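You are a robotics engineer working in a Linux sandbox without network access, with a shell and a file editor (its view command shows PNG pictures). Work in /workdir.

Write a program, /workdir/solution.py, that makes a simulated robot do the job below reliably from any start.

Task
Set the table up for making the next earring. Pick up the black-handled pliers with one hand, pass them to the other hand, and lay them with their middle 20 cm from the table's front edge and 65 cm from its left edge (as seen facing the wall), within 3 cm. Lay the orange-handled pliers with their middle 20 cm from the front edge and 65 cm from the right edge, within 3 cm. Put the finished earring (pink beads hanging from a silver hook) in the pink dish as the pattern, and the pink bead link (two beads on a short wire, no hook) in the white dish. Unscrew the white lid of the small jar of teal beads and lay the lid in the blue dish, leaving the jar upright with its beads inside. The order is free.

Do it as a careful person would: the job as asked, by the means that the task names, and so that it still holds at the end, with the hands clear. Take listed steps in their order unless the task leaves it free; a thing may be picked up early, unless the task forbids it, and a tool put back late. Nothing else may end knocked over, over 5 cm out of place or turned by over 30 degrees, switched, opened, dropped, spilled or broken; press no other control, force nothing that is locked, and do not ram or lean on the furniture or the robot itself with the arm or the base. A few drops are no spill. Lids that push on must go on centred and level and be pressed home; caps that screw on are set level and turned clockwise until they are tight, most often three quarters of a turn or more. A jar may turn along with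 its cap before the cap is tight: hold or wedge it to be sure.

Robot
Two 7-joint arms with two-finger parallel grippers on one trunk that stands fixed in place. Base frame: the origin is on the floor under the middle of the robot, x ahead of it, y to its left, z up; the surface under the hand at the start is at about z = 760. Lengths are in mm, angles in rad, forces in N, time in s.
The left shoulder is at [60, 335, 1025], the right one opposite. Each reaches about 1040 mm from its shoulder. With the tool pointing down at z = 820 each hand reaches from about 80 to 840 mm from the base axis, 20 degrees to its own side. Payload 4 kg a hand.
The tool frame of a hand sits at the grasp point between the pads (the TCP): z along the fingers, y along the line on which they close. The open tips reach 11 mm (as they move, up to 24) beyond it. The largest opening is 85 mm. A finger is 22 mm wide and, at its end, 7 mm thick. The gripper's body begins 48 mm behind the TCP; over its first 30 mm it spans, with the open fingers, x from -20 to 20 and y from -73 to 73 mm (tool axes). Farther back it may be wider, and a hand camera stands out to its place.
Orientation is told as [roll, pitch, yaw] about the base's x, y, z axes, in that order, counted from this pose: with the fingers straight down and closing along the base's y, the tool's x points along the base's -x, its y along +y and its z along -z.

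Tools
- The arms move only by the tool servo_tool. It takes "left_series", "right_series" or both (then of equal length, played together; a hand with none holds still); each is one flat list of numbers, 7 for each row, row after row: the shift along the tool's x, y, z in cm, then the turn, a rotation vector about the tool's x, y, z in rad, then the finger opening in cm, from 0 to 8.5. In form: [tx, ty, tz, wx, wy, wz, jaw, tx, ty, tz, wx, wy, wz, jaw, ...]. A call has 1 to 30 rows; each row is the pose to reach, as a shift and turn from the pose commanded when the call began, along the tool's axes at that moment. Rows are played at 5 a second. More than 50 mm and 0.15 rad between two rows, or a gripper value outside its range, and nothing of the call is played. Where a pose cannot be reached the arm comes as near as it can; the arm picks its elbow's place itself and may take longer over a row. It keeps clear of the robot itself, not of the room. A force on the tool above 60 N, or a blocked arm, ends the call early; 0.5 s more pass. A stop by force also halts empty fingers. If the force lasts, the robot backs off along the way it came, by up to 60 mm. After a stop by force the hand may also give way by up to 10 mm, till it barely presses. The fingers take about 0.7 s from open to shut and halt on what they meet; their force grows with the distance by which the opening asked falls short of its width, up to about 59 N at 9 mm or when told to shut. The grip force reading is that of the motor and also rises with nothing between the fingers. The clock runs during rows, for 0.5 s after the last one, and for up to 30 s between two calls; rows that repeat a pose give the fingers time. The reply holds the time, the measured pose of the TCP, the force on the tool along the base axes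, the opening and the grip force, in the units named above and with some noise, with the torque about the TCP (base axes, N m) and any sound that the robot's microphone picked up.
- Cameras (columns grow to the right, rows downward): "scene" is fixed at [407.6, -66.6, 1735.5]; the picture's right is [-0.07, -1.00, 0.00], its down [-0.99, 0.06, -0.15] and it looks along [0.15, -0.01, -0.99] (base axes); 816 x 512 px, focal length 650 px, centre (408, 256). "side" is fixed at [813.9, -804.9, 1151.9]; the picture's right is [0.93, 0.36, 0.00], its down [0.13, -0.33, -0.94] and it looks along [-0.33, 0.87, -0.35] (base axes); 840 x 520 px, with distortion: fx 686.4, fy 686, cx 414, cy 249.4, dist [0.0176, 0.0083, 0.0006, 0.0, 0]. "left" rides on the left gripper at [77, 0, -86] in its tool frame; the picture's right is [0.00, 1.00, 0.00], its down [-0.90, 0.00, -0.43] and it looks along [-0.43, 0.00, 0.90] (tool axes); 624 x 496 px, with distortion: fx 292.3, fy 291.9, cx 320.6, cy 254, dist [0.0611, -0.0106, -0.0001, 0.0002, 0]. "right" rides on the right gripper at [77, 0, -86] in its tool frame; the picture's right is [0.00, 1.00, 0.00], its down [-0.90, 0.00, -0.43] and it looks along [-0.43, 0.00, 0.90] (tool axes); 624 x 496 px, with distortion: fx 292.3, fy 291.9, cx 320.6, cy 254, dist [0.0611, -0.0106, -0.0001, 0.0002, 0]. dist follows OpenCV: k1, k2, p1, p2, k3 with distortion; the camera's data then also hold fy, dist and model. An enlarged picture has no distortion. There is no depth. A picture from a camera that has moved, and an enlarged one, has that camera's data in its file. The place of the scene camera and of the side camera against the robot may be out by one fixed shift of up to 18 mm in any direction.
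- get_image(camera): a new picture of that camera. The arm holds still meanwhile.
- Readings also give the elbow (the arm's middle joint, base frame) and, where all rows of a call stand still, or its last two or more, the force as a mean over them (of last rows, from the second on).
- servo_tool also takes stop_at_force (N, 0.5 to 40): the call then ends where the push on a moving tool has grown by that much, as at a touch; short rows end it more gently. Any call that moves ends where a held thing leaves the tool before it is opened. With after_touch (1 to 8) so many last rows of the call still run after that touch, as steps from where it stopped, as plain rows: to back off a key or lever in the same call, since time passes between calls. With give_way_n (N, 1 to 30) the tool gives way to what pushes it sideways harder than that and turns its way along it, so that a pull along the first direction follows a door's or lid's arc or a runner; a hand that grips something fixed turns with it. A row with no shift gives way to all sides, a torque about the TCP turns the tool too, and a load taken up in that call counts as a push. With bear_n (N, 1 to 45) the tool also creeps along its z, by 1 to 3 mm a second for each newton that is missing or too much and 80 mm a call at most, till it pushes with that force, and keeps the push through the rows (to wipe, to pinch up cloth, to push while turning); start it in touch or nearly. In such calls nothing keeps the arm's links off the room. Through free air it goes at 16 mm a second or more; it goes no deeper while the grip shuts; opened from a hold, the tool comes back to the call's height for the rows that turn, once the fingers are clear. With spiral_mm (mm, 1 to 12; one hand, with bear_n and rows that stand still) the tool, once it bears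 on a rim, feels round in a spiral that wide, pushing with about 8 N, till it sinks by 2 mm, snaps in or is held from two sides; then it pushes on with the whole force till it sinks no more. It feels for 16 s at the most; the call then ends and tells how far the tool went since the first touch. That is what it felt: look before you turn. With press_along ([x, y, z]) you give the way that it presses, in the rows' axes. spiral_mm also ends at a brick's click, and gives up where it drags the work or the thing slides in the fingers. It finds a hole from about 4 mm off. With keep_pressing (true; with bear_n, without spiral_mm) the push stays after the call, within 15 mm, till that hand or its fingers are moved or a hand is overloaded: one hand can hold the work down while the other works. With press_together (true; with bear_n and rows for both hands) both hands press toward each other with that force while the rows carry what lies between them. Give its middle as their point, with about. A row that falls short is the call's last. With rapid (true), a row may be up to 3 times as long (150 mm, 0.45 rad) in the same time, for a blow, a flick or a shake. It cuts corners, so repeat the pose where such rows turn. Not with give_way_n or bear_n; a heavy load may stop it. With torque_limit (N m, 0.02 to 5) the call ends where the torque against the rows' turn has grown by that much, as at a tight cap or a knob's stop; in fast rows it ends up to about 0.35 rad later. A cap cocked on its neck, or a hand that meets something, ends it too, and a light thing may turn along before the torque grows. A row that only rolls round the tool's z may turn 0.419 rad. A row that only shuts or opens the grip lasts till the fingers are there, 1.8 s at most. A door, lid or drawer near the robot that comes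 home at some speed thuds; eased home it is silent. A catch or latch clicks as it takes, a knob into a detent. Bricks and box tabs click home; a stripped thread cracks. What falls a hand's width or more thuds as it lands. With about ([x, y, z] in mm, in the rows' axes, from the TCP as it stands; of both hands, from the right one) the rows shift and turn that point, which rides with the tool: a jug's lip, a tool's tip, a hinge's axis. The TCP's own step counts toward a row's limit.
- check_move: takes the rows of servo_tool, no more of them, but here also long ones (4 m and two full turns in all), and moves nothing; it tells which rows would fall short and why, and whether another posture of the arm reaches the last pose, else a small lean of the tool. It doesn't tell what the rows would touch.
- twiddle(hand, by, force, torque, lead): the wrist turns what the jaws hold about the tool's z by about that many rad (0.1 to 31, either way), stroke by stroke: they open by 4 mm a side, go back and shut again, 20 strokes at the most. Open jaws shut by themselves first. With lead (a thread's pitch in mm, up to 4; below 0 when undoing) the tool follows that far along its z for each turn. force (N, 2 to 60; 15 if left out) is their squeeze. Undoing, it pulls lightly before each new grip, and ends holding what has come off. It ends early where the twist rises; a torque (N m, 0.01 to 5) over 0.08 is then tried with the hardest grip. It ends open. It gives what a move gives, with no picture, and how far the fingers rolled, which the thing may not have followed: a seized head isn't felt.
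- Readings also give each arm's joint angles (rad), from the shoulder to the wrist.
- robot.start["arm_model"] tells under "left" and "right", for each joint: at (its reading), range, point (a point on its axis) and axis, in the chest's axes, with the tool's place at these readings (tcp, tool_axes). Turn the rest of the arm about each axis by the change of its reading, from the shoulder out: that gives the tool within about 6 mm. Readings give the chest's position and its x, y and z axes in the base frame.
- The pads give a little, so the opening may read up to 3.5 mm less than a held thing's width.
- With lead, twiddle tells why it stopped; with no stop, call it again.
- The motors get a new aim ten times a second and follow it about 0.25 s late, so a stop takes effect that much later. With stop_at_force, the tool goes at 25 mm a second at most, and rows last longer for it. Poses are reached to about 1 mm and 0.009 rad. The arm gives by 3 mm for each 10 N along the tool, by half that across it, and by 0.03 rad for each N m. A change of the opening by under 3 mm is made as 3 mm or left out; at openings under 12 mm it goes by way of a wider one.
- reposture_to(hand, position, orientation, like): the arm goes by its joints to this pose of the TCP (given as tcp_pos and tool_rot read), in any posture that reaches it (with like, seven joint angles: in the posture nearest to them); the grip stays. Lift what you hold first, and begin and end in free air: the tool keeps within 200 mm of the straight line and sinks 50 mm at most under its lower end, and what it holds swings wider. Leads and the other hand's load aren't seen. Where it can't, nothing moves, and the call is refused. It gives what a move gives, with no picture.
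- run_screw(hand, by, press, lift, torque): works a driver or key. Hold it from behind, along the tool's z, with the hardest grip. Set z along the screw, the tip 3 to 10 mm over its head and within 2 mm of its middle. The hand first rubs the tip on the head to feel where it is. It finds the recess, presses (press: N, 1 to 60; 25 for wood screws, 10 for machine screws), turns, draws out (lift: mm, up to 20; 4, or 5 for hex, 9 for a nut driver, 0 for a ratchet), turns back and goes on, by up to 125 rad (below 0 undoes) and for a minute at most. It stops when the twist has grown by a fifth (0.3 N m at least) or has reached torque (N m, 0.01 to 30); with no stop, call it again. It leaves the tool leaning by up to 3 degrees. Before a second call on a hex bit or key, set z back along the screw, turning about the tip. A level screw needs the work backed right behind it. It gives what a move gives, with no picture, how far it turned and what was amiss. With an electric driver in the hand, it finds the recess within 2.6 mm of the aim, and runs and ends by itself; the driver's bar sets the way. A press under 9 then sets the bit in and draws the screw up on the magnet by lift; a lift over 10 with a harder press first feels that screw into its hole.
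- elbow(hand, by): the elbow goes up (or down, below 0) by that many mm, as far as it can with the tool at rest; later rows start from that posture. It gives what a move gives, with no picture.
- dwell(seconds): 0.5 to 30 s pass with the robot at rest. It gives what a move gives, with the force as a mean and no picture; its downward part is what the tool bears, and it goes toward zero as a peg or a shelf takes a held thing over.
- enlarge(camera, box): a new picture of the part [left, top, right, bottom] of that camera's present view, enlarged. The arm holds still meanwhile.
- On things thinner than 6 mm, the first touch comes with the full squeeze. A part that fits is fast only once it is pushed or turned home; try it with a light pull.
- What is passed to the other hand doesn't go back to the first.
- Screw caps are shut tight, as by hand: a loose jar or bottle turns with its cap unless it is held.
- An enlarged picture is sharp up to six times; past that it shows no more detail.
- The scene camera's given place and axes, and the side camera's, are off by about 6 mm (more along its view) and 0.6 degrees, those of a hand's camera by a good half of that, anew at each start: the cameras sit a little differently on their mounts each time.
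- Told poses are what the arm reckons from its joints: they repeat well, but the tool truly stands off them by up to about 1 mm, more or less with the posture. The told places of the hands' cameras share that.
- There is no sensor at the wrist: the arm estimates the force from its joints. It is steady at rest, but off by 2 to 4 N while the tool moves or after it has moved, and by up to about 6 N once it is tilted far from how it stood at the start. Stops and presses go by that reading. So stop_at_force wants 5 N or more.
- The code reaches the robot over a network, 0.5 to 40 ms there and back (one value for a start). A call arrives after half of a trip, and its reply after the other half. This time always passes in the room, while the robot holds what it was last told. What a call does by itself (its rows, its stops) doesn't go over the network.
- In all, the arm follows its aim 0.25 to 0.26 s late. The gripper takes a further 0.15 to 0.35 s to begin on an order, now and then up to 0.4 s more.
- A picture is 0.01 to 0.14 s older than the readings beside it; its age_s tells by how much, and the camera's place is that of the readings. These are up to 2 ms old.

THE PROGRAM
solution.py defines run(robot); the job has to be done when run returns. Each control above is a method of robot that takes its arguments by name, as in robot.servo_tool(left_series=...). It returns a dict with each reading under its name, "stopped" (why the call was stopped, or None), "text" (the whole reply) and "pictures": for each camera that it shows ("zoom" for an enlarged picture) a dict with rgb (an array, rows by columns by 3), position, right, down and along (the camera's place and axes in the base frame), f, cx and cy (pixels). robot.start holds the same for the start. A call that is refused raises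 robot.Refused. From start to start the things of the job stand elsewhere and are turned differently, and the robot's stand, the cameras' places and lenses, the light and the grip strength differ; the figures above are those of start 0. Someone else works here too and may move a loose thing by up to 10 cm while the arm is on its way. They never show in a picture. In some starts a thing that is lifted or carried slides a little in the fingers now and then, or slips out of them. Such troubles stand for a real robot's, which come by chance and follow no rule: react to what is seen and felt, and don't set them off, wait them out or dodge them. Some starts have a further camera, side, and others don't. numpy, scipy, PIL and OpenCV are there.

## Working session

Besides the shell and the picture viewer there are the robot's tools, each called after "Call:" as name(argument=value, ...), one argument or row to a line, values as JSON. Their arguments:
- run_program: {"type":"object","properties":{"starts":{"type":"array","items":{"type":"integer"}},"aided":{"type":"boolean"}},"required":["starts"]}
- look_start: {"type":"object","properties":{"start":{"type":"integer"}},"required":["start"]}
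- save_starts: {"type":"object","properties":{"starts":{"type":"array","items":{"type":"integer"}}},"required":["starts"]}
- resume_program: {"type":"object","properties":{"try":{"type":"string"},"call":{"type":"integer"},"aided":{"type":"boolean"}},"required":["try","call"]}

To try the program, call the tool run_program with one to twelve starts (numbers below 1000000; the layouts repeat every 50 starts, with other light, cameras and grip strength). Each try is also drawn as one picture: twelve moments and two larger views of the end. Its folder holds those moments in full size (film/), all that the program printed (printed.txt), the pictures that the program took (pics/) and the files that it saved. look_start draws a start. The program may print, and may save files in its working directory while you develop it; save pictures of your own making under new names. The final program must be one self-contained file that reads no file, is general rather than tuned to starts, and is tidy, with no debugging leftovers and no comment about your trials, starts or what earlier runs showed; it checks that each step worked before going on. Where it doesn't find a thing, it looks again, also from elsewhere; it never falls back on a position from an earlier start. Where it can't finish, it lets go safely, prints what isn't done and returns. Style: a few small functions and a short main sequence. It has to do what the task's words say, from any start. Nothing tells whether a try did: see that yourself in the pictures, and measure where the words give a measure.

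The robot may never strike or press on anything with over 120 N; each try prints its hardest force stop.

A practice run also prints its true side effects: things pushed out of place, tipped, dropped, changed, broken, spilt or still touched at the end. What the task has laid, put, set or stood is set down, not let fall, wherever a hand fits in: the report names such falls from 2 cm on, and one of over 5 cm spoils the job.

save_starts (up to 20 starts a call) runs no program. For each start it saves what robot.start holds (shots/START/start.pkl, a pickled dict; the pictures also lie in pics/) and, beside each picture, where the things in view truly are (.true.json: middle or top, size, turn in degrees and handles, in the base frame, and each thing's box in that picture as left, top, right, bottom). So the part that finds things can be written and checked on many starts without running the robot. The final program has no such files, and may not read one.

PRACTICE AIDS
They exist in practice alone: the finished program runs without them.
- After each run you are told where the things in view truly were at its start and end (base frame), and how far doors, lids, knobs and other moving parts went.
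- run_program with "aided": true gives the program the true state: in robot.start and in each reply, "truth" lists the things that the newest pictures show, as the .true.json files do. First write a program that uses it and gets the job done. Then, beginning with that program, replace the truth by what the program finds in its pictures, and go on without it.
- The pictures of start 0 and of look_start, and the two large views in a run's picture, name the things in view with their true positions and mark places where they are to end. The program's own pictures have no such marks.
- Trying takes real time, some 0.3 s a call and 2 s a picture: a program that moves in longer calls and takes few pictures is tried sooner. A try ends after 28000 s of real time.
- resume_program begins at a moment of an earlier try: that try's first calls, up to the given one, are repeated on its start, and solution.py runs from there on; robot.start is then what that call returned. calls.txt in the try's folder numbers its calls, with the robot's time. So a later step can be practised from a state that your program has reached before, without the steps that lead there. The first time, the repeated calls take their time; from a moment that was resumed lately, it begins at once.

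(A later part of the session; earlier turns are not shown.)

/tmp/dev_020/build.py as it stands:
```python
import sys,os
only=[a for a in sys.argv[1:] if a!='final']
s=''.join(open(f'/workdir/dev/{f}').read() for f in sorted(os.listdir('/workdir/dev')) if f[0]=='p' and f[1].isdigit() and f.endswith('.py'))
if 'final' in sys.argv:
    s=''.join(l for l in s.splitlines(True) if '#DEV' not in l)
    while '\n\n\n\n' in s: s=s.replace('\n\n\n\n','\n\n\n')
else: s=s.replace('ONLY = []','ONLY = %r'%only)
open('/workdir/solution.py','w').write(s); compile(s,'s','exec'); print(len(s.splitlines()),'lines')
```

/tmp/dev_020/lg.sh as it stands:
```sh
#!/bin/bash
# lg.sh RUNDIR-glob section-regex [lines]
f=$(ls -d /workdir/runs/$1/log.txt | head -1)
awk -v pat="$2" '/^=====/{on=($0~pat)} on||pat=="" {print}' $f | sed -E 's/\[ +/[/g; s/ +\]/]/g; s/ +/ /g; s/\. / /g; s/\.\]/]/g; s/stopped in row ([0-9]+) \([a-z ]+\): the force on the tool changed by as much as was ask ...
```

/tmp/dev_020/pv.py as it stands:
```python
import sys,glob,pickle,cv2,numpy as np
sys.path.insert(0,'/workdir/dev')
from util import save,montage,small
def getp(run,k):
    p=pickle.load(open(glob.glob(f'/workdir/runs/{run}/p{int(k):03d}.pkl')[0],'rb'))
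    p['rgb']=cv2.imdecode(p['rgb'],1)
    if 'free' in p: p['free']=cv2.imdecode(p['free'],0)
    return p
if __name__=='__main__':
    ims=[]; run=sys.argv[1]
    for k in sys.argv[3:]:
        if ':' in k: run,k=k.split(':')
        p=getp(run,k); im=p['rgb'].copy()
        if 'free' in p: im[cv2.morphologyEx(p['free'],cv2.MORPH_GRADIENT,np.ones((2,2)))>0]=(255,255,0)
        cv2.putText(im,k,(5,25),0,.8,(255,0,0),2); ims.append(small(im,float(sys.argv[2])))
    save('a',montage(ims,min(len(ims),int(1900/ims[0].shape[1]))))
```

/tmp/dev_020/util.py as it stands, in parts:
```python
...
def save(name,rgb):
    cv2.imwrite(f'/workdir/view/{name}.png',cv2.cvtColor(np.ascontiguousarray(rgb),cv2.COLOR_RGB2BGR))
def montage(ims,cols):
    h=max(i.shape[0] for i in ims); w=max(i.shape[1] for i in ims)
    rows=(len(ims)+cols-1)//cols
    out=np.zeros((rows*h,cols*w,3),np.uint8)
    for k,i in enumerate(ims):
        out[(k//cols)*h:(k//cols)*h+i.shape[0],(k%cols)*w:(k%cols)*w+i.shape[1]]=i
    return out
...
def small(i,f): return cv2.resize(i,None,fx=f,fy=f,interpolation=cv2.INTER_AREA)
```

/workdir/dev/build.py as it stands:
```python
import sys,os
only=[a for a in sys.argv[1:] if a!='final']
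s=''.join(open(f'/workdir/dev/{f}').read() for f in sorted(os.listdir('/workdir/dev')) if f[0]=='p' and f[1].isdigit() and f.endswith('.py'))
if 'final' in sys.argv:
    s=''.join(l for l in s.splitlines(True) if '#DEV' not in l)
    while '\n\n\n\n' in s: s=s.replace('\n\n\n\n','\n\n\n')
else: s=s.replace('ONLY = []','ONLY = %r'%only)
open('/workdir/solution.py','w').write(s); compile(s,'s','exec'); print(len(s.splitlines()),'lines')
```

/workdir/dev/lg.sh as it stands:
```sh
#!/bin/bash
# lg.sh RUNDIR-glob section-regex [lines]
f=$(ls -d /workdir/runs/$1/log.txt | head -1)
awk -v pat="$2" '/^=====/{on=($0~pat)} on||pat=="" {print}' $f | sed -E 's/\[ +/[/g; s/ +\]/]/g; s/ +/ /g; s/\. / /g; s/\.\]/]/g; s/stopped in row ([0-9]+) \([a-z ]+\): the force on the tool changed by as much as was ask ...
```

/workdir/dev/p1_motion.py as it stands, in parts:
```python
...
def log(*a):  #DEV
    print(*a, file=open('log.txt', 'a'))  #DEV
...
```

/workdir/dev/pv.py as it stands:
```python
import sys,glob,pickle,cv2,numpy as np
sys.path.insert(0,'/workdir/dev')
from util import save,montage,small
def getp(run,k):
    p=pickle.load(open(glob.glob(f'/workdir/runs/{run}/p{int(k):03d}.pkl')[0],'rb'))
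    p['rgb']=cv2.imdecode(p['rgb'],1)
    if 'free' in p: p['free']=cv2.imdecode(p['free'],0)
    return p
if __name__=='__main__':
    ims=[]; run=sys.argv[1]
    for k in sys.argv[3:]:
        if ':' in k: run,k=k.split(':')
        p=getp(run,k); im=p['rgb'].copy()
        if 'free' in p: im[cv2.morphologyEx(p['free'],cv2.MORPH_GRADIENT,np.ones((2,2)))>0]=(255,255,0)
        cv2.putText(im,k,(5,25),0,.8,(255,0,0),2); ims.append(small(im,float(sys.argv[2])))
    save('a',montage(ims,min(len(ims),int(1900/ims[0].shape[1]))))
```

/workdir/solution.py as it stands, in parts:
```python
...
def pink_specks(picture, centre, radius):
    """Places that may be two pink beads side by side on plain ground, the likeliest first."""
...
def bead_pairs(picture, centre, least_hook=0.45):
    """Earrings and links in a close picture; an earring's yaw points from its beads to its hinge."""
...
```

```bash
cd /workdir/dev; W=150 ./lg.sh 035_start2118 "" | grep -vE "^pic" | sed -n 18,75p | cut -c1-125; cat > t32.py <<'E'
from pv import *
import re
ims=[]
for d in sorted(glob.glob('/workdir/runs/035_*')):
    for l in open(d+'/log.txt'):
        if l.startswith('SAMPLE'):
            k=int(l.split()[2]); im=getp(d.split('/')[-1],k)['rgb'].copy(); cv2.putText(im,d[-4:]+' %d'%k,(5,45),0,1.5,(255,0,0),3); ims.append(small(im,.38))
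save('a',montage(ims,8))
E
python t32.py
```

```text
 34.7 left [596.8 62.3 869.4] [0.7 -0 -0.6] [-27 20 -0] F [0.1 -0.2 0.6] T [0.12 -0.03 0] jaw 85.3 0.1 [0.63 0.63 -0.49] 
glance left [668 26] []
spot earring [([671.3, 37.6], -143, 0.99)]
plan 1.27 left [-0.9 -0 0] [3.14 0.35 5.7 14] [671.3 37.6] -143
 38.3 left [607 -10.8 870.4] [-0.4 0.2 0.4] [37 20 -0] F [0.1 1.4 -0.6] T [-0.03 -0.02 0.05] jaw 85.3 0.1 [0.45 1.11 -1.57] 
glance left [671 38] []
spot earring [([670.8, 39.3], -142, 1.0)]
plan 0.89 left [0.2 -0 0] [3.14 0.15 5.7 14] [670.8 39.3] -142
 41.2 left [675.5 44.1 870] [-0.8 0.5 -0.6] [38 9 0] F [-1 0.6 0.8] T [0.13 -0.02 0.02] jaw 14.0 0.0 [0.3 1.29 -1.27] 
 42.2 left [676.8 43.9 826] [0.5 0.3 0.3] [38 9 0] F [-0.5 0.9 -1] T [0.07 -0.06 0.1] jaw 14.0 0.1 [0.34 1.2 -1.3] 
 46.4 left [676.4 43.2 785.6] [0.1 -0.4 5.6] [38 9 0] F [-0.9 0.8 0.1] T [0.06 0.11 0.04] jaw 14.0 0.0 [0.34 1.12 -1.32] TOUC
 47.3 left [676.3 43.2 785.6] [-0.1 0 -0.3] [38 9 0] F [-0.5 0.5 -0.9] T [0.07 0.09 0.05] jaw 14.0 0.0 [0.34 1.12 -1.32] 
pose (16, 'earring', [676.3, 43.2, 785.6], [-0.003, 0.153, -2.48], 14.0, [670.7814372020031, 39.26633561401355], -2.479814146
 49.0 left [676.3 43.2 785.7] [0 0 0.1] [38 9 0] F [-0.4 0.4 -0.5] T [0.05 0.09 0.03] jaw 5.6 55.2 [0.34 1.12 -1.32] 
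 50.3 left [676.8 42.9 871.5] [0.5 -0.3 0.8] [38 9 0] F [1 0.4 -2.1] T [0 0.29 -0.03] jaw 5.6 55.1 [0.31 1.29 -1.27] 
 53.6 left [833.9 3.9 869.6] [-0.1 1 -0.6] [-40 43 0] F [-0.1 1.7 0.9] T [-0.13 0.13 -0.09] jaw 5.6 54.7 [0.71 0.48 0.04] 
 54.9 left [833.2 2 806.4] [-0.8 -0.9 -0.8] [-40 43 0] F [-1.1 2.2 -0.8] T [-0.11 -0.08 -0.32] jaw 5.6 54.9 [0.73 0.37 0.02] 
 56.5 left [833.2 2 806.3] [0 0 -0.1] [-40 43 0] F [-1.1 2.2 -0.9] T [-0.11 -0.07 -0.31] jaw 20.0 0.0 [0.73 0.37 0.02] 
 57.8 left [833.8 2.3 892.1] [0.6 0.3 0.8] [-40 43 -0] F [-0.6 1.9 -1.4] T [-0.21 -0.11 -0.38] jaw 20.0 0.0 [0.68 0.52 0.06] 
 62.1 left [430.1 570.7 1041] [0.1 0.7 1] [69 25 0] F [2.9 -2.9 -0.4] T [0.51 0.41 0.38] jaw 85.3 0.0 [0.35 0.9 -1] 
 67.6 left [709.8 197.3 869.5] [-1.1 -1.8 -0.5] [-12 20 0] F [-1.2 1.7 -0.5] T [-0.05 -0.11 -0.09] jaw 85.3 0.1 [0.26 0.68 -0
glance left [790 182] []
spot link [([794.8, 194.8], -157, 0.02)]
plan 0.98 left [-0.4 -0 0] [3.14 0.25 5.7 14] [794.8 194.8] -157
 70.4 left [731.2 167.4 869.3] [-0.2 -0.3 -0.7] [23 14 -0] F [-1.6 1.3 -0.8] T [-0.11 -0.3 -0.09] jaw 85.3 0.0 [0.19 1.03 -0.
glance left [795 195] []
spot link [([794.4, 195.5], -157, 0.02)]
plan 0.96 left [-0.4 -0 0] [3.14 0.25 5.7 14] [794.4 195.5] -157
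 72.9 left [798.9 198.1 871.8] [-0.1 0.7 0.6] [23 14 -0] F [0.8 1.8 0] T [-0.28 0.15 0] jaw 14.0 0.1 [0.16 1.24 -0.67] 
 73.9 left [799.7 197.5 826.9] [0.7 0.1 0.6] [23 14 0] F [0.1 -0.1 0] T [0.03 0.1 0.04] jaw 14.0 0.0 [0.17 1.13 -0.69] 
 78.0 left [798.2 197.2 786.2] [-0.8 -0.2 5.6] [23 14 0] F [0.2 -0.1 2.1] T [0.16 0.33 0.1] jaw 14.4 0.5 [0.17 1.05 -0.7] TOU
 78.9 left [798.4 197.1 786.2] [0.2 -0.1 -0.3] [23 14 0] F [0.6 -0.2 1.3] T [0.15 0.3 0.09] jaw 14.0 0.1 [0.17 1.05 -0.7] 
pose (23, 'link', [798.4, 197.1, 786.2], [0.0, 0.249, -2.743], 14.0, [794.3954677916703, 195.4634610284128], -2.7403891443748
 80.8 left [799.2 197.8 786.1] [0.8 0.7 -0.1] [23 14 0] F [-0.5 -0.4 0.4] T [0.09 0.04 0.13] jaw 5.6 54.9 [0.17 1.06 -0.7] 
 82.1 left [798.9 197.4 872] [-0.3 -0.4 0.9] [23 14 -0] F [1.2 0 0.7] T [0.01 0.34 0.16] jaw 5.6 55.1 [0.15 1.24 -0.67] 
 84.5 left [885.3 -86.8 868.8] [0.3 0.3 -1.4] [-22 43 0] F [0.6 2 -0.6] T [-0.17 0.22 -0.34] jaw 5.6 54.9 [0.26 0.67 -0.2] 
 85.8 left [885.3 -87.1 807.1] [0.3 -0 -0.1] [-22 43 0] F [0.5 1.3 -0.4] T [-0.05 0 -0.24] jaw 5.6 55.0 [0.27 0.56 -0.23] 
 87.5 left [885.2 -87 807.4] [-0.1 0.1 0.3] [-23 43 0] F [-1 2.6 -1] T [-0.17 0.02 -0.32] jaw 20.0 0.1 [0.26 0.56 -0.21] 
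 89.6 left [885.4 -87.3 890.4] [0.2 -0.3 -2] [-23 43 0] F [0.1 1.3 1.2] T [-0.1 0.18 -0.24] jaw 20.0 0.0 [0.24 0.72 -0.17] 
 91.5 left [765.5 29 872] [-0.5 -0.6 2] [-23 20 0] F [0.2 1.3 -0.4] T [-0.13 0.05 -0.15] jaw 85.3 0.2 [0.24 0.97 -0.11] 
SAMPLE earring 25 [840.5973351540314, -2.712009754936795]
 94.2 left [760.1 -17.7 870.7] [-0.7 0.5 0.7] [11 20 -0] F [1.6 -0.2 -0.4] T [0.22 0.33 -0.02] jaw 85.3 0.1 [0.23 1.22 -0.79]
SAMPLE earring 27 [840.5973351540314, -2.712009754936795]
 98.7 left [428.2 568.4 1042.7] [-1.8 -1.6 2.7] [69 25 0] F [1.5 -0.8 -1.1] T [0.36 0.25 0.24] jaw 85.3 0.0 [0.33 0.9 -0.98] 
 102.5 right [765.6 -34.4 870.2] [-0.2 0.1 0.2] [23 20 0] F [-1.6 -1.2 -0.2] T [0.39 -0.34 -0.1] jaw 85.3 0.0 [0.79 1.06 -0.3
SAMPLE earring 29 [840.5973351540314, -2.712009754936795]
 104.6 right [796.9 -71.2 870.4] [0 0 0.4] [57 20 -0] F [-0.6 -0.5 0.9] T [0.28 -0.12 -0.19] jaw 85.3 0.0 [0.72 1.27 0.56] 
SAMPLE earring 31 [840.5973351540314, -2.712009754936795]
 109.0 right [429.9 -470.1 1041.5] [-0.1 -0.1 1.5] [-69 25 -0] F [-1.5 0.2 -0.5] T [-0.11 -0.34 0.05] jaw 85.3 0.0 [0.51 1.04
 113.6 left [794.6 -41.5 868.7] [-1 -0.8 -1.3] [-27 31 0] F [0.3 1.8 0.4] T [-0.08 0.15 -0.26] jaw 85.3 0.1 [0.36 0.72 -0.17]
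SAMPLE link 33 [892.4709167852506, -90.20771157307647]
 114.6 left [795.3 -40.8 870.9] [-0.3 -0.1 0.9] [-28 32 0] F [0.9 2 0.1] T [-0.09 0.19 -0.44] jaw 85.3 0.0 [0.36 0.7 -0.17] 
SAMPLE link 35 [892.4709167852506, -90.20771157307647]
 119.3 left [429 569.7 1040.3] [-1 -0.3 0.3] [69 25 -0] F [1.1 -0.5 -0.4] T [0.21 0.24 0.22] jaw 85.3 0.0 [0.33 0.89 -0.97] 
 122.9 right [787.8 -120.8 869.5] [-0.4 0.1 -0.5] [17 32 -0] F [-1.2 -1.2 -1.5] T [0.33 -0.5 -0.24] jaw 85.3 0.2 [0.97 0.67 -
SAMPLE link 37 [892.4709167852506, -90.20771157307647]
 124.0 right [787.6 -121 871.5] [-0.6 -0.1 1.5] [16 32 0] F [-1.1 -1 -2.2] T [0.33 -0.59 -0.24] jaw 85.3 0.0 [0.96 0.67 -0.6]
SAMPLE link 39 [892.4709167852506, -90.20771157307647]
```

View /workdir/view/a.png

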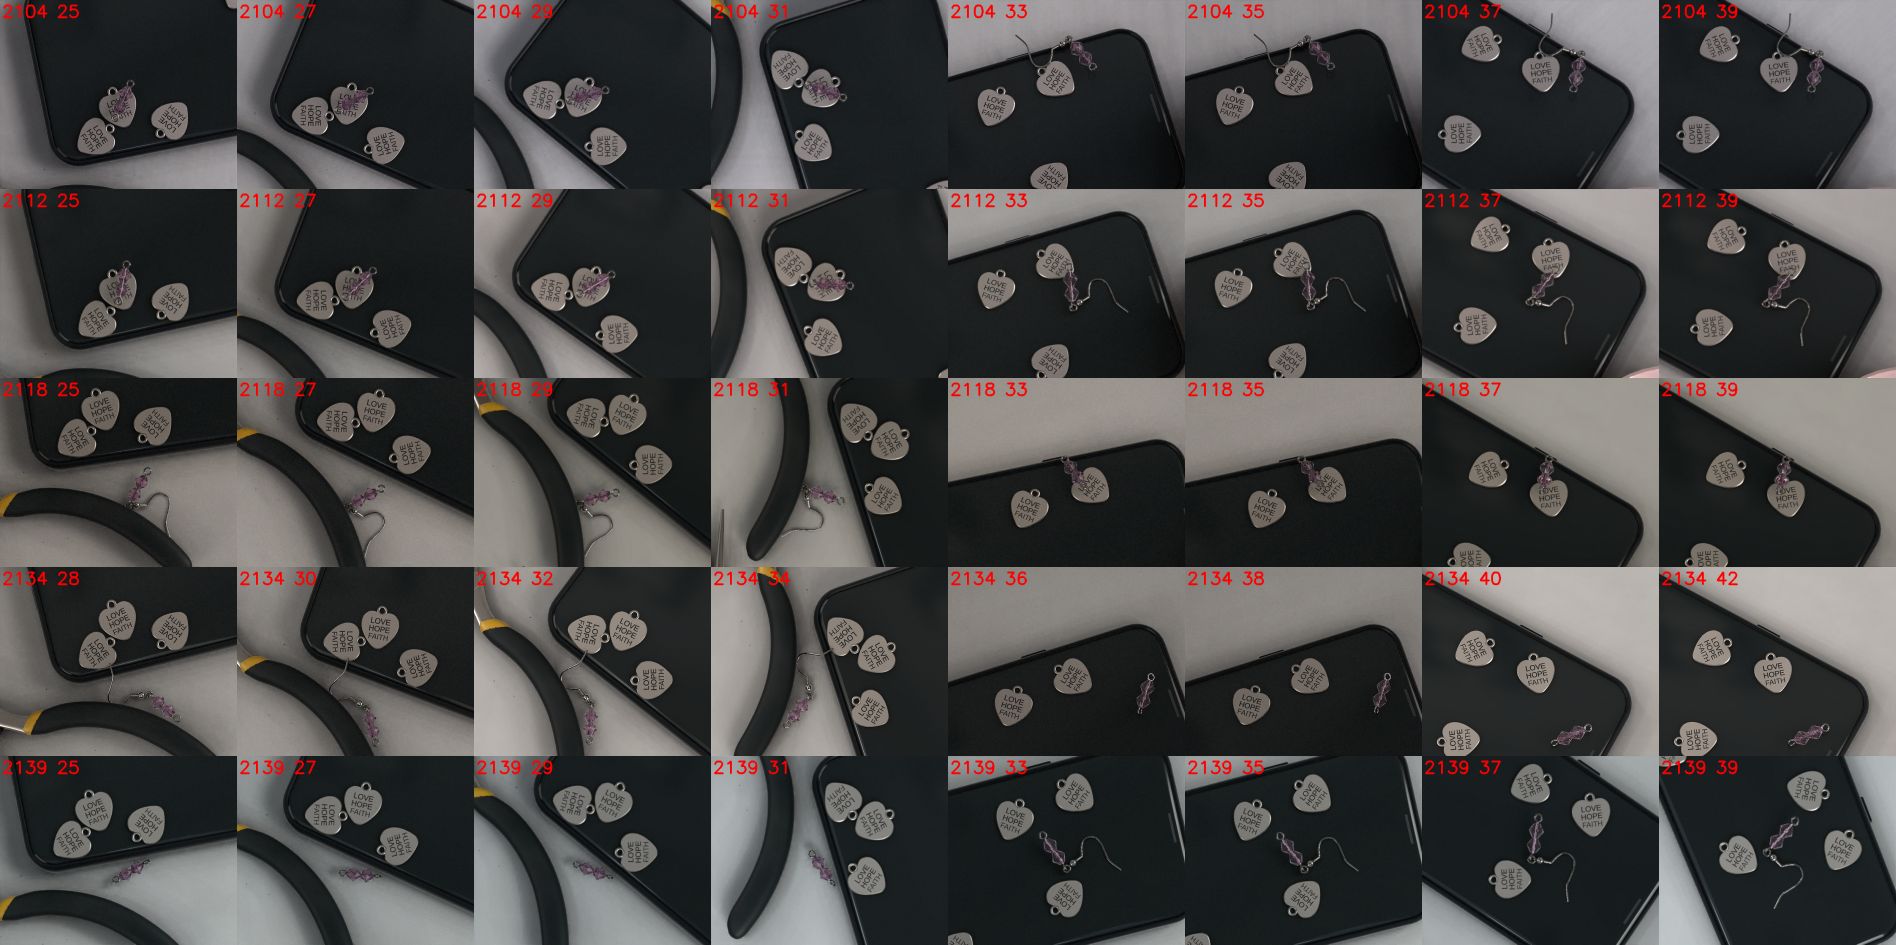

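```bash
cd /workdir/dev; python build.py >/dev/null; cat > t32.py <<'E'
from pv import *
import sys; sys.path.insert(0,'/workdir')
import solution as S, os
os.chdir('/tmp')
S.DEBUG=len(sys.argv)>1
for d in sorted(glob.glob('/workdir/runs/035_*')):
    for l in open(d+'/log.txt'):
        if l.startswith('SAMPLE'):
            w=l.split(None,3); k=int(w[2]); xy=np.array(eval(w[3])); r=d.split('/')[-1]
            sp=[(round(float(s.score),3),i) for i,s in enumerate(S.pink_specks(getp(r,k-1),xy,190)) if np.linalg.norm(s.xy-xy)<35]
            print(r[-4:],k,w[1],sp,[(n,s.xy.round(1).tolist(),round(float(s.score),2)) for n,s in S.bead_pairs(getp(r,k),xy)])
E
python t32.py 1 | cut -c1-150; python pv.py 035_start2118 0.5 10 11 13 15 17 18 20 22 24
```

```text
     blob [769.79  -9.33] 1.2729016218830507 3.3694762706239274 [-0.   -0.2  -0.08] -0.92065597
2104 25 link [] []
     blob [769.92  -7.39] 1.3096180615241746 3.3804606717775565 [ 0.06 -0.17 -0.04] -0.85601854
2104 27 link [] []
     blob [770.95  -5.47] 1.318244219266753 3.4226896310179273 [ 0.08 -0.15  0.  ] -0.841396
2104 29 link [] []
     blob [770.45  -4.79] 1.2836174870603305 3.354901434579868 [0.49 0.29 0.49] -0.3675915
2104 31 link [] []
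     blob [ 791.36 -113.49] 1.1072215694179819 3.109282603205084 [-0.61 -0.74 -0.61] -1.1074362
2104 33 earring [] []
     blob [ 791.24 -113.52] 1.1374369903741182 3.1398326836860164 [-0.61 -0.76 -0.61] -1.1085656
2104 35 earring [] []
     blob [ 793.05 -106.54] 1.0186675921057893 3.152869963268629 [-0.38 -0.53 -0.38] -1.0021342
2104 37 earring [] []
     blob [ 792.87 -106.78] 0.9862904449620985 3.154127294059867 [-0.35 -0.52 -0.37] -0.9879602
2104 39 earring [] []
     blob [820.37 -58.45] 1.2887255529543562 3.3439016474303176 [-0.02 -0.23 -0.09] -1.0349667
2112 25 link [] []
     blob [820.38 -57.22] 1.263710044987896 3.3057109366918263 [ 0.03 -0.17 -0.02] -0.9672698
2112 27 link [] []
     blob [820.37 -56.85] 1.3018606312415006 3.3994500843945 [ 0.   -0.2  -0.05] -0.97207975
2112 29 link [] []
     blob [819.72 -55.42] 1.2777637242989026 3.4155302857218346 [ 0.17 -0.03  0.17] -0.7141768
2112 31 link [] []
     blob [ 825.29 -148.03] 1.0390055735464743 3.529597341309428 [-0.52 -0.71 -0.56] -1.1507833
2112 33 earring [] []
     blob [ 825.33 -148.04] 1.099822607824525 3.5120573163340714 [-0.46 -0.65 -0.51] -1.1074407
2112 35 earring [] []
     blob [ 825.96 -144.54] 1.0687191236981068 3.3314422936045034 [-0.22 -0.37 -0.24] -0.8350005
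2112 37 earring [] []
     blob [ 825.53 -144.45] 1.0989929134225676 3.309390691027383 [-0.31 -0.47 -0.34] -0.9351634
2112 39 earring [] []
     blob [833.3   -7.77] 1.1520978537480264 3.26413474625835 [-0.21 -0.42 -0.22] -0.104978085
2118 25 earring [] [('earring', [833.3, -7.8], 1.0)]
     blob [832.83  -7.05] 1.162787001567537 3.154630281032348 [-0.26 -0.46 -0.28] -0.1502204
2118 27 earring [] [('earring', [832.8, -7.0], 1.0)]
     blob [833.63  -7.39] 1.1866550370945135 3.1333098479609642 [-0.22 -0.42 -0.24] -0.11562252
2118 29 earring [] [('earring', [833.6, -7.4], 1.0)]
     blob [833.71  -7.14] 1.171548390382839 3.1502096801478867 [-0.16 -0.36 -0.18] -0.09367943
2118 31 earring [] [('earring', [833.7, -7.1], 1.0)]
     blob [894.74 -93.86] 0.9291787618900138 3.179633564695826 [-0.67 -0.85 -0.73] -1.2544252
2118 33 link [] []
     blob [894.78 -93.65] 0.9970429962870168 3.171155746586814 [-0.66 -0.85 -0.72] -1.2620051
2118 35 link [(0.04, 0)] []
     blob [895.72 -90.72] 1.2109230940966789 3.053153674724193 [-0.53 -0.73 -0.6 ] -1.2878151
2118 37 link [] []
     blob [895.39 -90.86] 1.2157746696888792 3.023536455543183 [-0.52 -0.74 -0.6 ] -1.3186549
2118 39 link [] []
     blob [726.91 -55.39] 1.1982481957967757 3.0926850883689974 [-0.13 -0.34 -0.17] -0.11198425
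2134 28 earring [] [('earring', [726.9, -55.4], 0.98)]
     blob [726.62 -55.67] 1.1798895519201738 3.04262767001604 [-0.26 -0.46 -0.28] -0.21090317
2134 30 earring [] [('earring', [726.6, -55.7], 1.0)]
     blob [728.38 -55.18] 1.1919775286281395 3.069198532734604 [-0.23 -0.43 -0.26] -0.21786213
2134 32 earring [(0.046, 1)] [('earring', [728.4, -55.2], 1.0)]
     blob [728.8  -55.54] 1.2059481663058975 3.130527809650668 [-0.23 -0.43 -0.24] -0.23010659
2134 34 earring [(0.057, 0)] []
     blob [ 763.3  -168.25] 1.2148060636916587 3.4688370948996847 [-0.79 -0.96 -0.83] -1.4793503
2134 36 link [(0.04, 1)] []
     blob [ 763.46 -168.38] 1.1479005446010873 3.4224120237969 [-0.76 -0.93 -0.81] -1.4566233
2134 38 link [(0.058, 0)] []
     blob [ 765.62 -165.57] 1.278470116101262 3.4008150573535065 [-0.65 -0.85 -0.7 ] -1.3174419
2134 40 link [(0.13, 0)] []
     blob [ 765.66 -165.49] 1.2906286832671352 3.401008676528425 [-0.65 -0.84 -0.69] -1.3099691
2134 42 link [(0.137, 0)] []
     blob [788.9   -8.41] 1.1817427865980594 3.1079672166044836 [-0.28 -0.48 -0.29] -0.07551193
2139 25 link [] [('earring', [788.9, -8.4], 0.98)]
     blob [789.01  -8.97] 1.2044858279556439 3.130319542852094 [-0.34 -0.51 -0.33] -0.119047165
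2139 27 link [] [('earring', [789.0, -9.0], 0.97)]
     blob [790.53  -9.21] 1.2016878167023122 3.121302388553606 [-0.32 -0.5  -0.31] -0.079361916
2139 29 link [] [('earring', [790.5, -9.2], 0.96)]
     blob [790.56  -9.08] 1.188332922437798 3.167955260581846 [-0.29 -0.47 -0.28] -0.06883812
2139 31 link [] [('earring', [790.6, -9.1], 0.95)]
     blob [818.72 -77.54] 1.1876129435928224 3.449020319539058 [0.79 0.48 0.63] -0.10513258
2139 33 earring [] []
     blob [818.81 -77.66] 1.1468655202688744 3.4509230162742934 [0.78 0.49 0.59] -0.08661628
2139 35 earring [] []
     blob [820.43 -76.75] 1.2042434828234436 3.643532961123064 [0.75 0.47 0.56] -0.09671211
2139 37 earring [] []
     blob [820.16 -76.28] 1.2583215094394622 3.5569130902993615 [0.48 0.25 0.32] -0.3184595
2139 39 earring [] []
```

View /workdir/view/a.png

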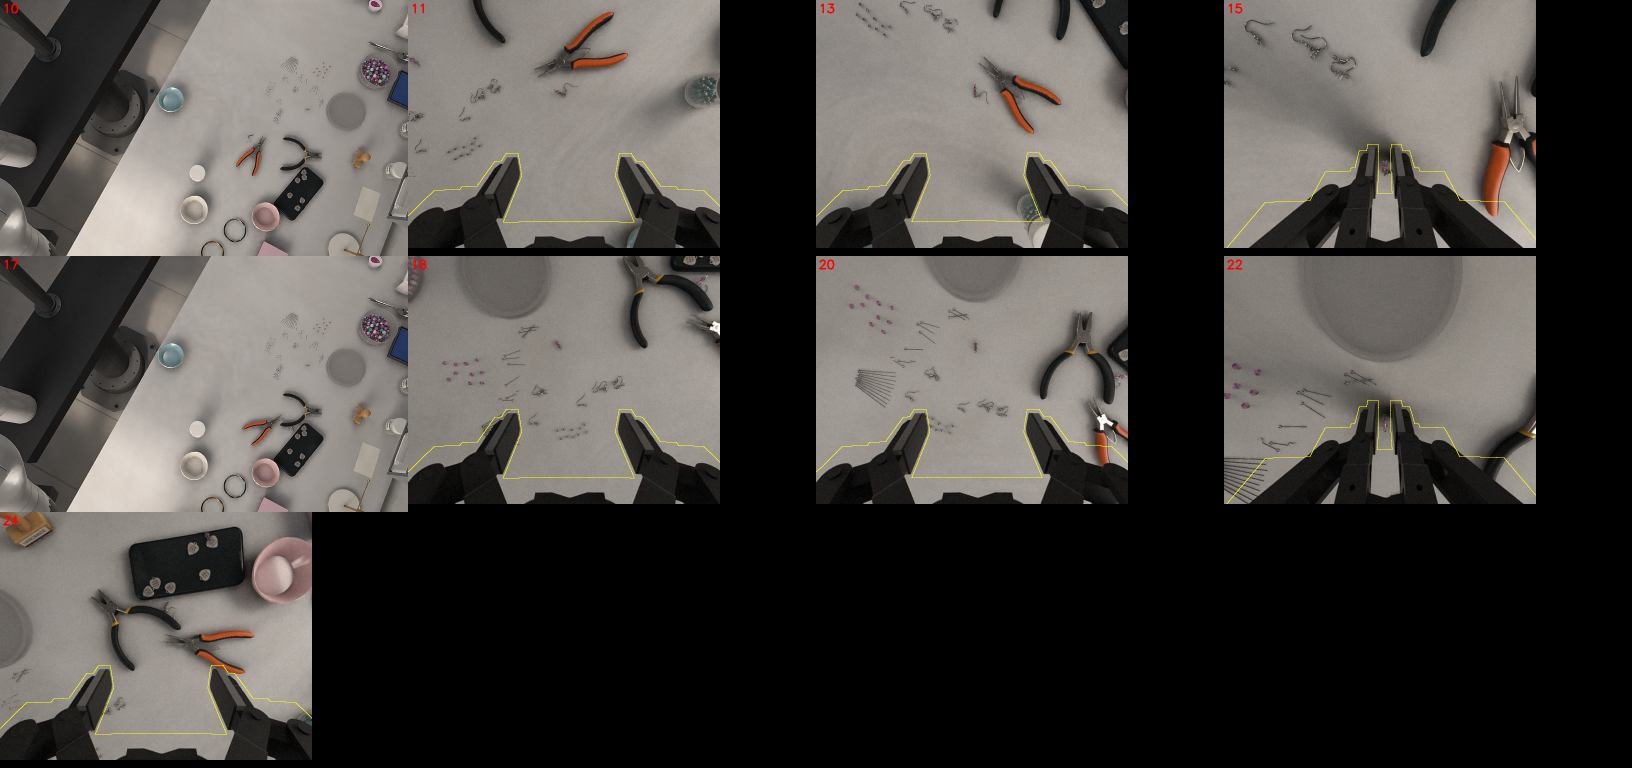

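```bash
cd /workdir/dev; for r in 1257 2023; do W=140 ./lg.sh 034_start$r "" | grep -B12 "TROUBLE" | grep -vE "^pic|^glance"; done; cat t28.py t31.py; python t31.py "034*"
```

```text
spot earring [([895.6, 270.3], -55, 0.97)]
plan 2.99 left [-1.8 0 0] [0 0.95 5.7 14] [895.6 270.3] -55
 40.3 left [882.1 282.7 867.4] [0.3 -0 -0.6] [-55 54 -0] F [-0.6 0.5 -2.1] T [-0.15 -0.13 -0.28] jaw 13.6 0.0 [0.48 0.94 1.15] 
 41.4 left [886.2 282.5 822.9] [-0.7 -0.2 -0.2] [-55 54 -0] F [-2.2 0.4 -1.7] T [-0.2 -0.34 -0.18] jaw 13.6 0.1 [0.48 0.92 1.21] 
 45.4 left [887.4 282.9 783.1] [0.5 0.2 5.7] [-55 54 -0] F [0.5 0.3 -0.3] T [-0.21 -0.03 -0.3] jaw 13.6 0.1 [0.51 0.9 1.25] TOUCH 17 
 46.3 left [887.4 282.9 783.1] [0 0 -0.3] [-55 54 -0] F [0.3 0.1 -0.8] T [-0.18 -0.04 -0.3] jaw 13.6 0.2 [0.51 0.9 1.25] 
pose (21, 'earring', [887.4, 282.9, 783.1], [0.002, 0.949, 2.182], 13.6, [895.5578921973192, 270.31304986990324], -0.9627901375648875, 0.950
 48.3 left [887.5 283.2 783.6] [0.1 0.3 0.5] [-55 54 -0] F [-0.5 -0.1 1.8] T [-0.13 -0.14 -0.2] jaw 3.2 50.3 [0.51 0.9 1.26] 
 49.8 left [887.3 283.4 783.1] [-0.2 0.2 -0.5] [-55 54 -0] F [-0.7 2.1 1.6] T [-0.2 -0.11 -0.29] jaw 14.0 0.1 [0.51 0.9 1.26] 
TROUBLE the fingers closed on nothing
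 110.1 left [428.4 569.6 1040.1] [-1.6 -0.4 0.1] [69 25 0] F [-2 -1.1 -1.5] T [0.21 -0.28 -0.11] jaw 85.3 0.0 [0.49 0.94 -1.13] 
 114.7 right [551.1 -102.7 870] [-0.3 -0.4 0] [65 32 0] F [0.8 -0.1 -0.8] T [0.38 0.11 0.04] jaw 85.3 0.1 [0.81 0.48 0.22] 
spot orange pliers [([624.2, 49.3], 86, 0.87)]
plan 0.51 right [-66.8 27.1 -0] [-0.24 0.3 10 26] [624.2 49.3] 86
 117.2 right [593.9 -12.1 871.2] [0.4 0.2 -0.3] [72 17 0] F [0.9 -0.2 0.6] T [0.19 0.16 0.04] jaw 25.6 0.0 [0.76 0.98 0.29] 
 118.1 right [593.9 -12.1 826.8] [0.4 0.2 0.8] [72 17 0] F [0.5 0 0.9] T [0.27 0.02 -0.01] jaw 25.6 0.1 [0.8 0.88 0.27] 
 122.1 right [593.2 -12.1 785.7] [-0.3 0.2 5.4] [72 17 0] F [-0.5 -0.7 0] T [0.23 -0.07 -0.02] jaw 25.6 0.4 [0.85 0.81 0.24] TOUCH 17 
 123.0 right [593.3 -11.9 785.7] [0.1 0.2 -0.8] [72 17 0] F [-0.3 -0.3 -0.6] T [0.26 -0.05 0] jaw 25.6 0.0 [0.85 0.81 0.24] 
 124.6 right [593.5 -11.9 786.7] [0.2 0 1] [72 17 0] F [-0.7 -0.4 -1.1] T [0.24 -0.1 -0.08] jaw 3.2 0.0 [0.85 0.81 0.24] 
 126.1 right [593.9 -12.8 786.6] [0.4 -0.9 -0.1] [72 17 0] F [-0.7 -0.1 -1.7] T [0.22 -0.14 -0.07] jaw 26.3 0.0 [0.85 0.81 0.24] 
TROUBLE the fingers closed on nothing
import sys,re,os; sys.path.insert(0,'/workdir')
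from pv import *
import solution as S
from scipy.spatial.transform import Rotation
ims=[]
for d in sorted(glob.glob('/workdir/runs/'+sys.argv[1])):
  run=os.path.basename(d); L=open(d+'/log.txt').read().split('\n')
  for i,l in enumerate(L):
    if not l.startswith('pose'): continue
    k,name,pos,rot,op,xy,yaw,tilt,turn=eval(l[5:])
    if name not in sys.argv[2]: continue
    p=getp(run,k); im=p['rgb'].copy()
    axes=Rotation.from_euler("xyz",rot).as_matrix()@np.diag([-1.,1,-1])
    for side in (-1,1):
        for u in S.project(p,np.array(pos)+S.pad_outline(op,side)@axes.T): cv2.circle(im,tuple(int(v) for v in u),1,(0,255,0),-1)
    for dd in (-3,3):
        u=S.project(p,S.above(np.array(xy)+dd*S.unit(yaw),2.8)); cv2.circle(im,tuple(int(v) for v in u),4,(255,255,0),-1)
    m=re.search(r'jaw ([\d.]+ [\d.]+)',L[i+1])
    cv2.putText(im,f'{run[9:]} t{tilt:.2f} s{turn:.2f} {m and m[1]}',(3,480),0,.9,(255,255,0),2)
    ims.append(im[:,90:534] if 0 else im)
save('a',montage([small(i,0.6) for i in ims[int(sys.argv[3]) if len(sys.argv)>3 else 0:][:20]],5))
import sys,re,os; sys.path.insert(0,'/workdir')
from pv import *
import solution as S
from scipy.spatial.transform import Rotation
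from scipy import ndimage
rows=[]
for d in sorted(sum([glob.glob('/workdir/runs/'+a) for a in sys.argv[1:]],[])):
  run=os.path.basename(d); L=open(d+'/log.txt').read().split('\n')
  for i,l in enumerate(L):
    if not l.startswith('pose'): continue
    k,name,pos,rot,op,xy,yaw,tilt,turn=eval(l[5:])
    p=getp(run,k); xy=np.array(xy)
    axes=Rotation.from_euler("xyz",rot).as_matrix()@np.diag([-1.,1,-1])
    corner=np.array(pos)+axes@[-11,0,S.tip_reach(5.7)]
    view=S.View(p,xy,20,0.2,2.8)
    beads = ndimage.binary_closing(ndimage.binary_opening(S.blur(S.pinkness(view), 2) > 0.09, iterations=3), iterations=5)
    b=list(S.bead_blobs(view,beads))
    m=re.search(r'jaw ([\d.]+) ([\d.]+)',L[i+1]); h=S.unit(yaw+turn); n=S.unit(yaw+turn+np.pi/2)
    ok=m and float(m[1])>5 and float(m[2])>8
    if not b: print(run,'none',tilt,ok); continue
    got=b[0][0]; bead=got-3*S.unit(yaw)
    rows.append((round(tilt,2),round((bead-corner[:2])@h,1),bool(ok),run[4:],name,'end' if abs(turn)>2 else '', 'vis',round((got-xy)@h,1),round((got-xy)@n,1),'lat',round((bead-corner[:2])@n,1),'z',round(corner[2]-760,1),m and m[1]))
for r in sorted(rows): print(*r)
034_start1257 none 0.9500000000000001 False
034_start1257 none 0.9500000000000001 True
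034_start1257 none 0.0 True
034_start1604 none 0.0 True
034_start1604 none 0.0 True
034_start2001 none 0.8500000000000001 True
034_start2001 none 0.0 True
034_start2018 none 0.15 True
034_start2018 none 0.25 True
034_start2023 none 0.9500000000000001 True
034_start2023 none 0.0 True
034_start2029 none 0.0 True
034_start2034 none 0.0 True
034_start2036 none 0.0 True
034_start2039 none 0.0 True
0.0 2.4 True start2031 earring end vis -0.7 -0.1 lat -0.8 z 0.1 6.0
0.0 2.8 True start2039 earring end vis -0.6 0.0 lat 0.4 z -0.1 5.5
0.0 3.2 True start2012 earring end vis 0.2 -0.0 lat -0.2 z 0.2 5.5
0.0 18.4 True start2034 earring  vis -0.5 0.0 lat -0.6 z 0.1 5.5
0.15 4.0 True start2012 link end vis 0.9 0.2 lat 0.9 z 0.1 5.5
0.25 3.1 True start2031 link end vis 0.0 0.6 lat 0.5 z -0.1 5.5
0.25 3.4 True start809 link end vis 0.2 0.2 lat 0.2 z 0.4 5.5
0.45 0.1 True start2029 earring  vis -0.6 -0.3 lat -0.3 z -0.0 5.6
0.45 1.3 True start2036 earring end vis -0.2 -0.1 lat -0.5 z 0.3 5.5
0.45 1.8 True start809 earring  vis 0.1 0.1 lat -0.2 z 0.5 5.5
0.65 0.1 True start2031 earring end vis 0.2 0.1 lat 0.0 z -0.3 5.5
```

```bash
cd /workdir/dev; python t28.py "034*" earring
```

```text
(no output)
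```

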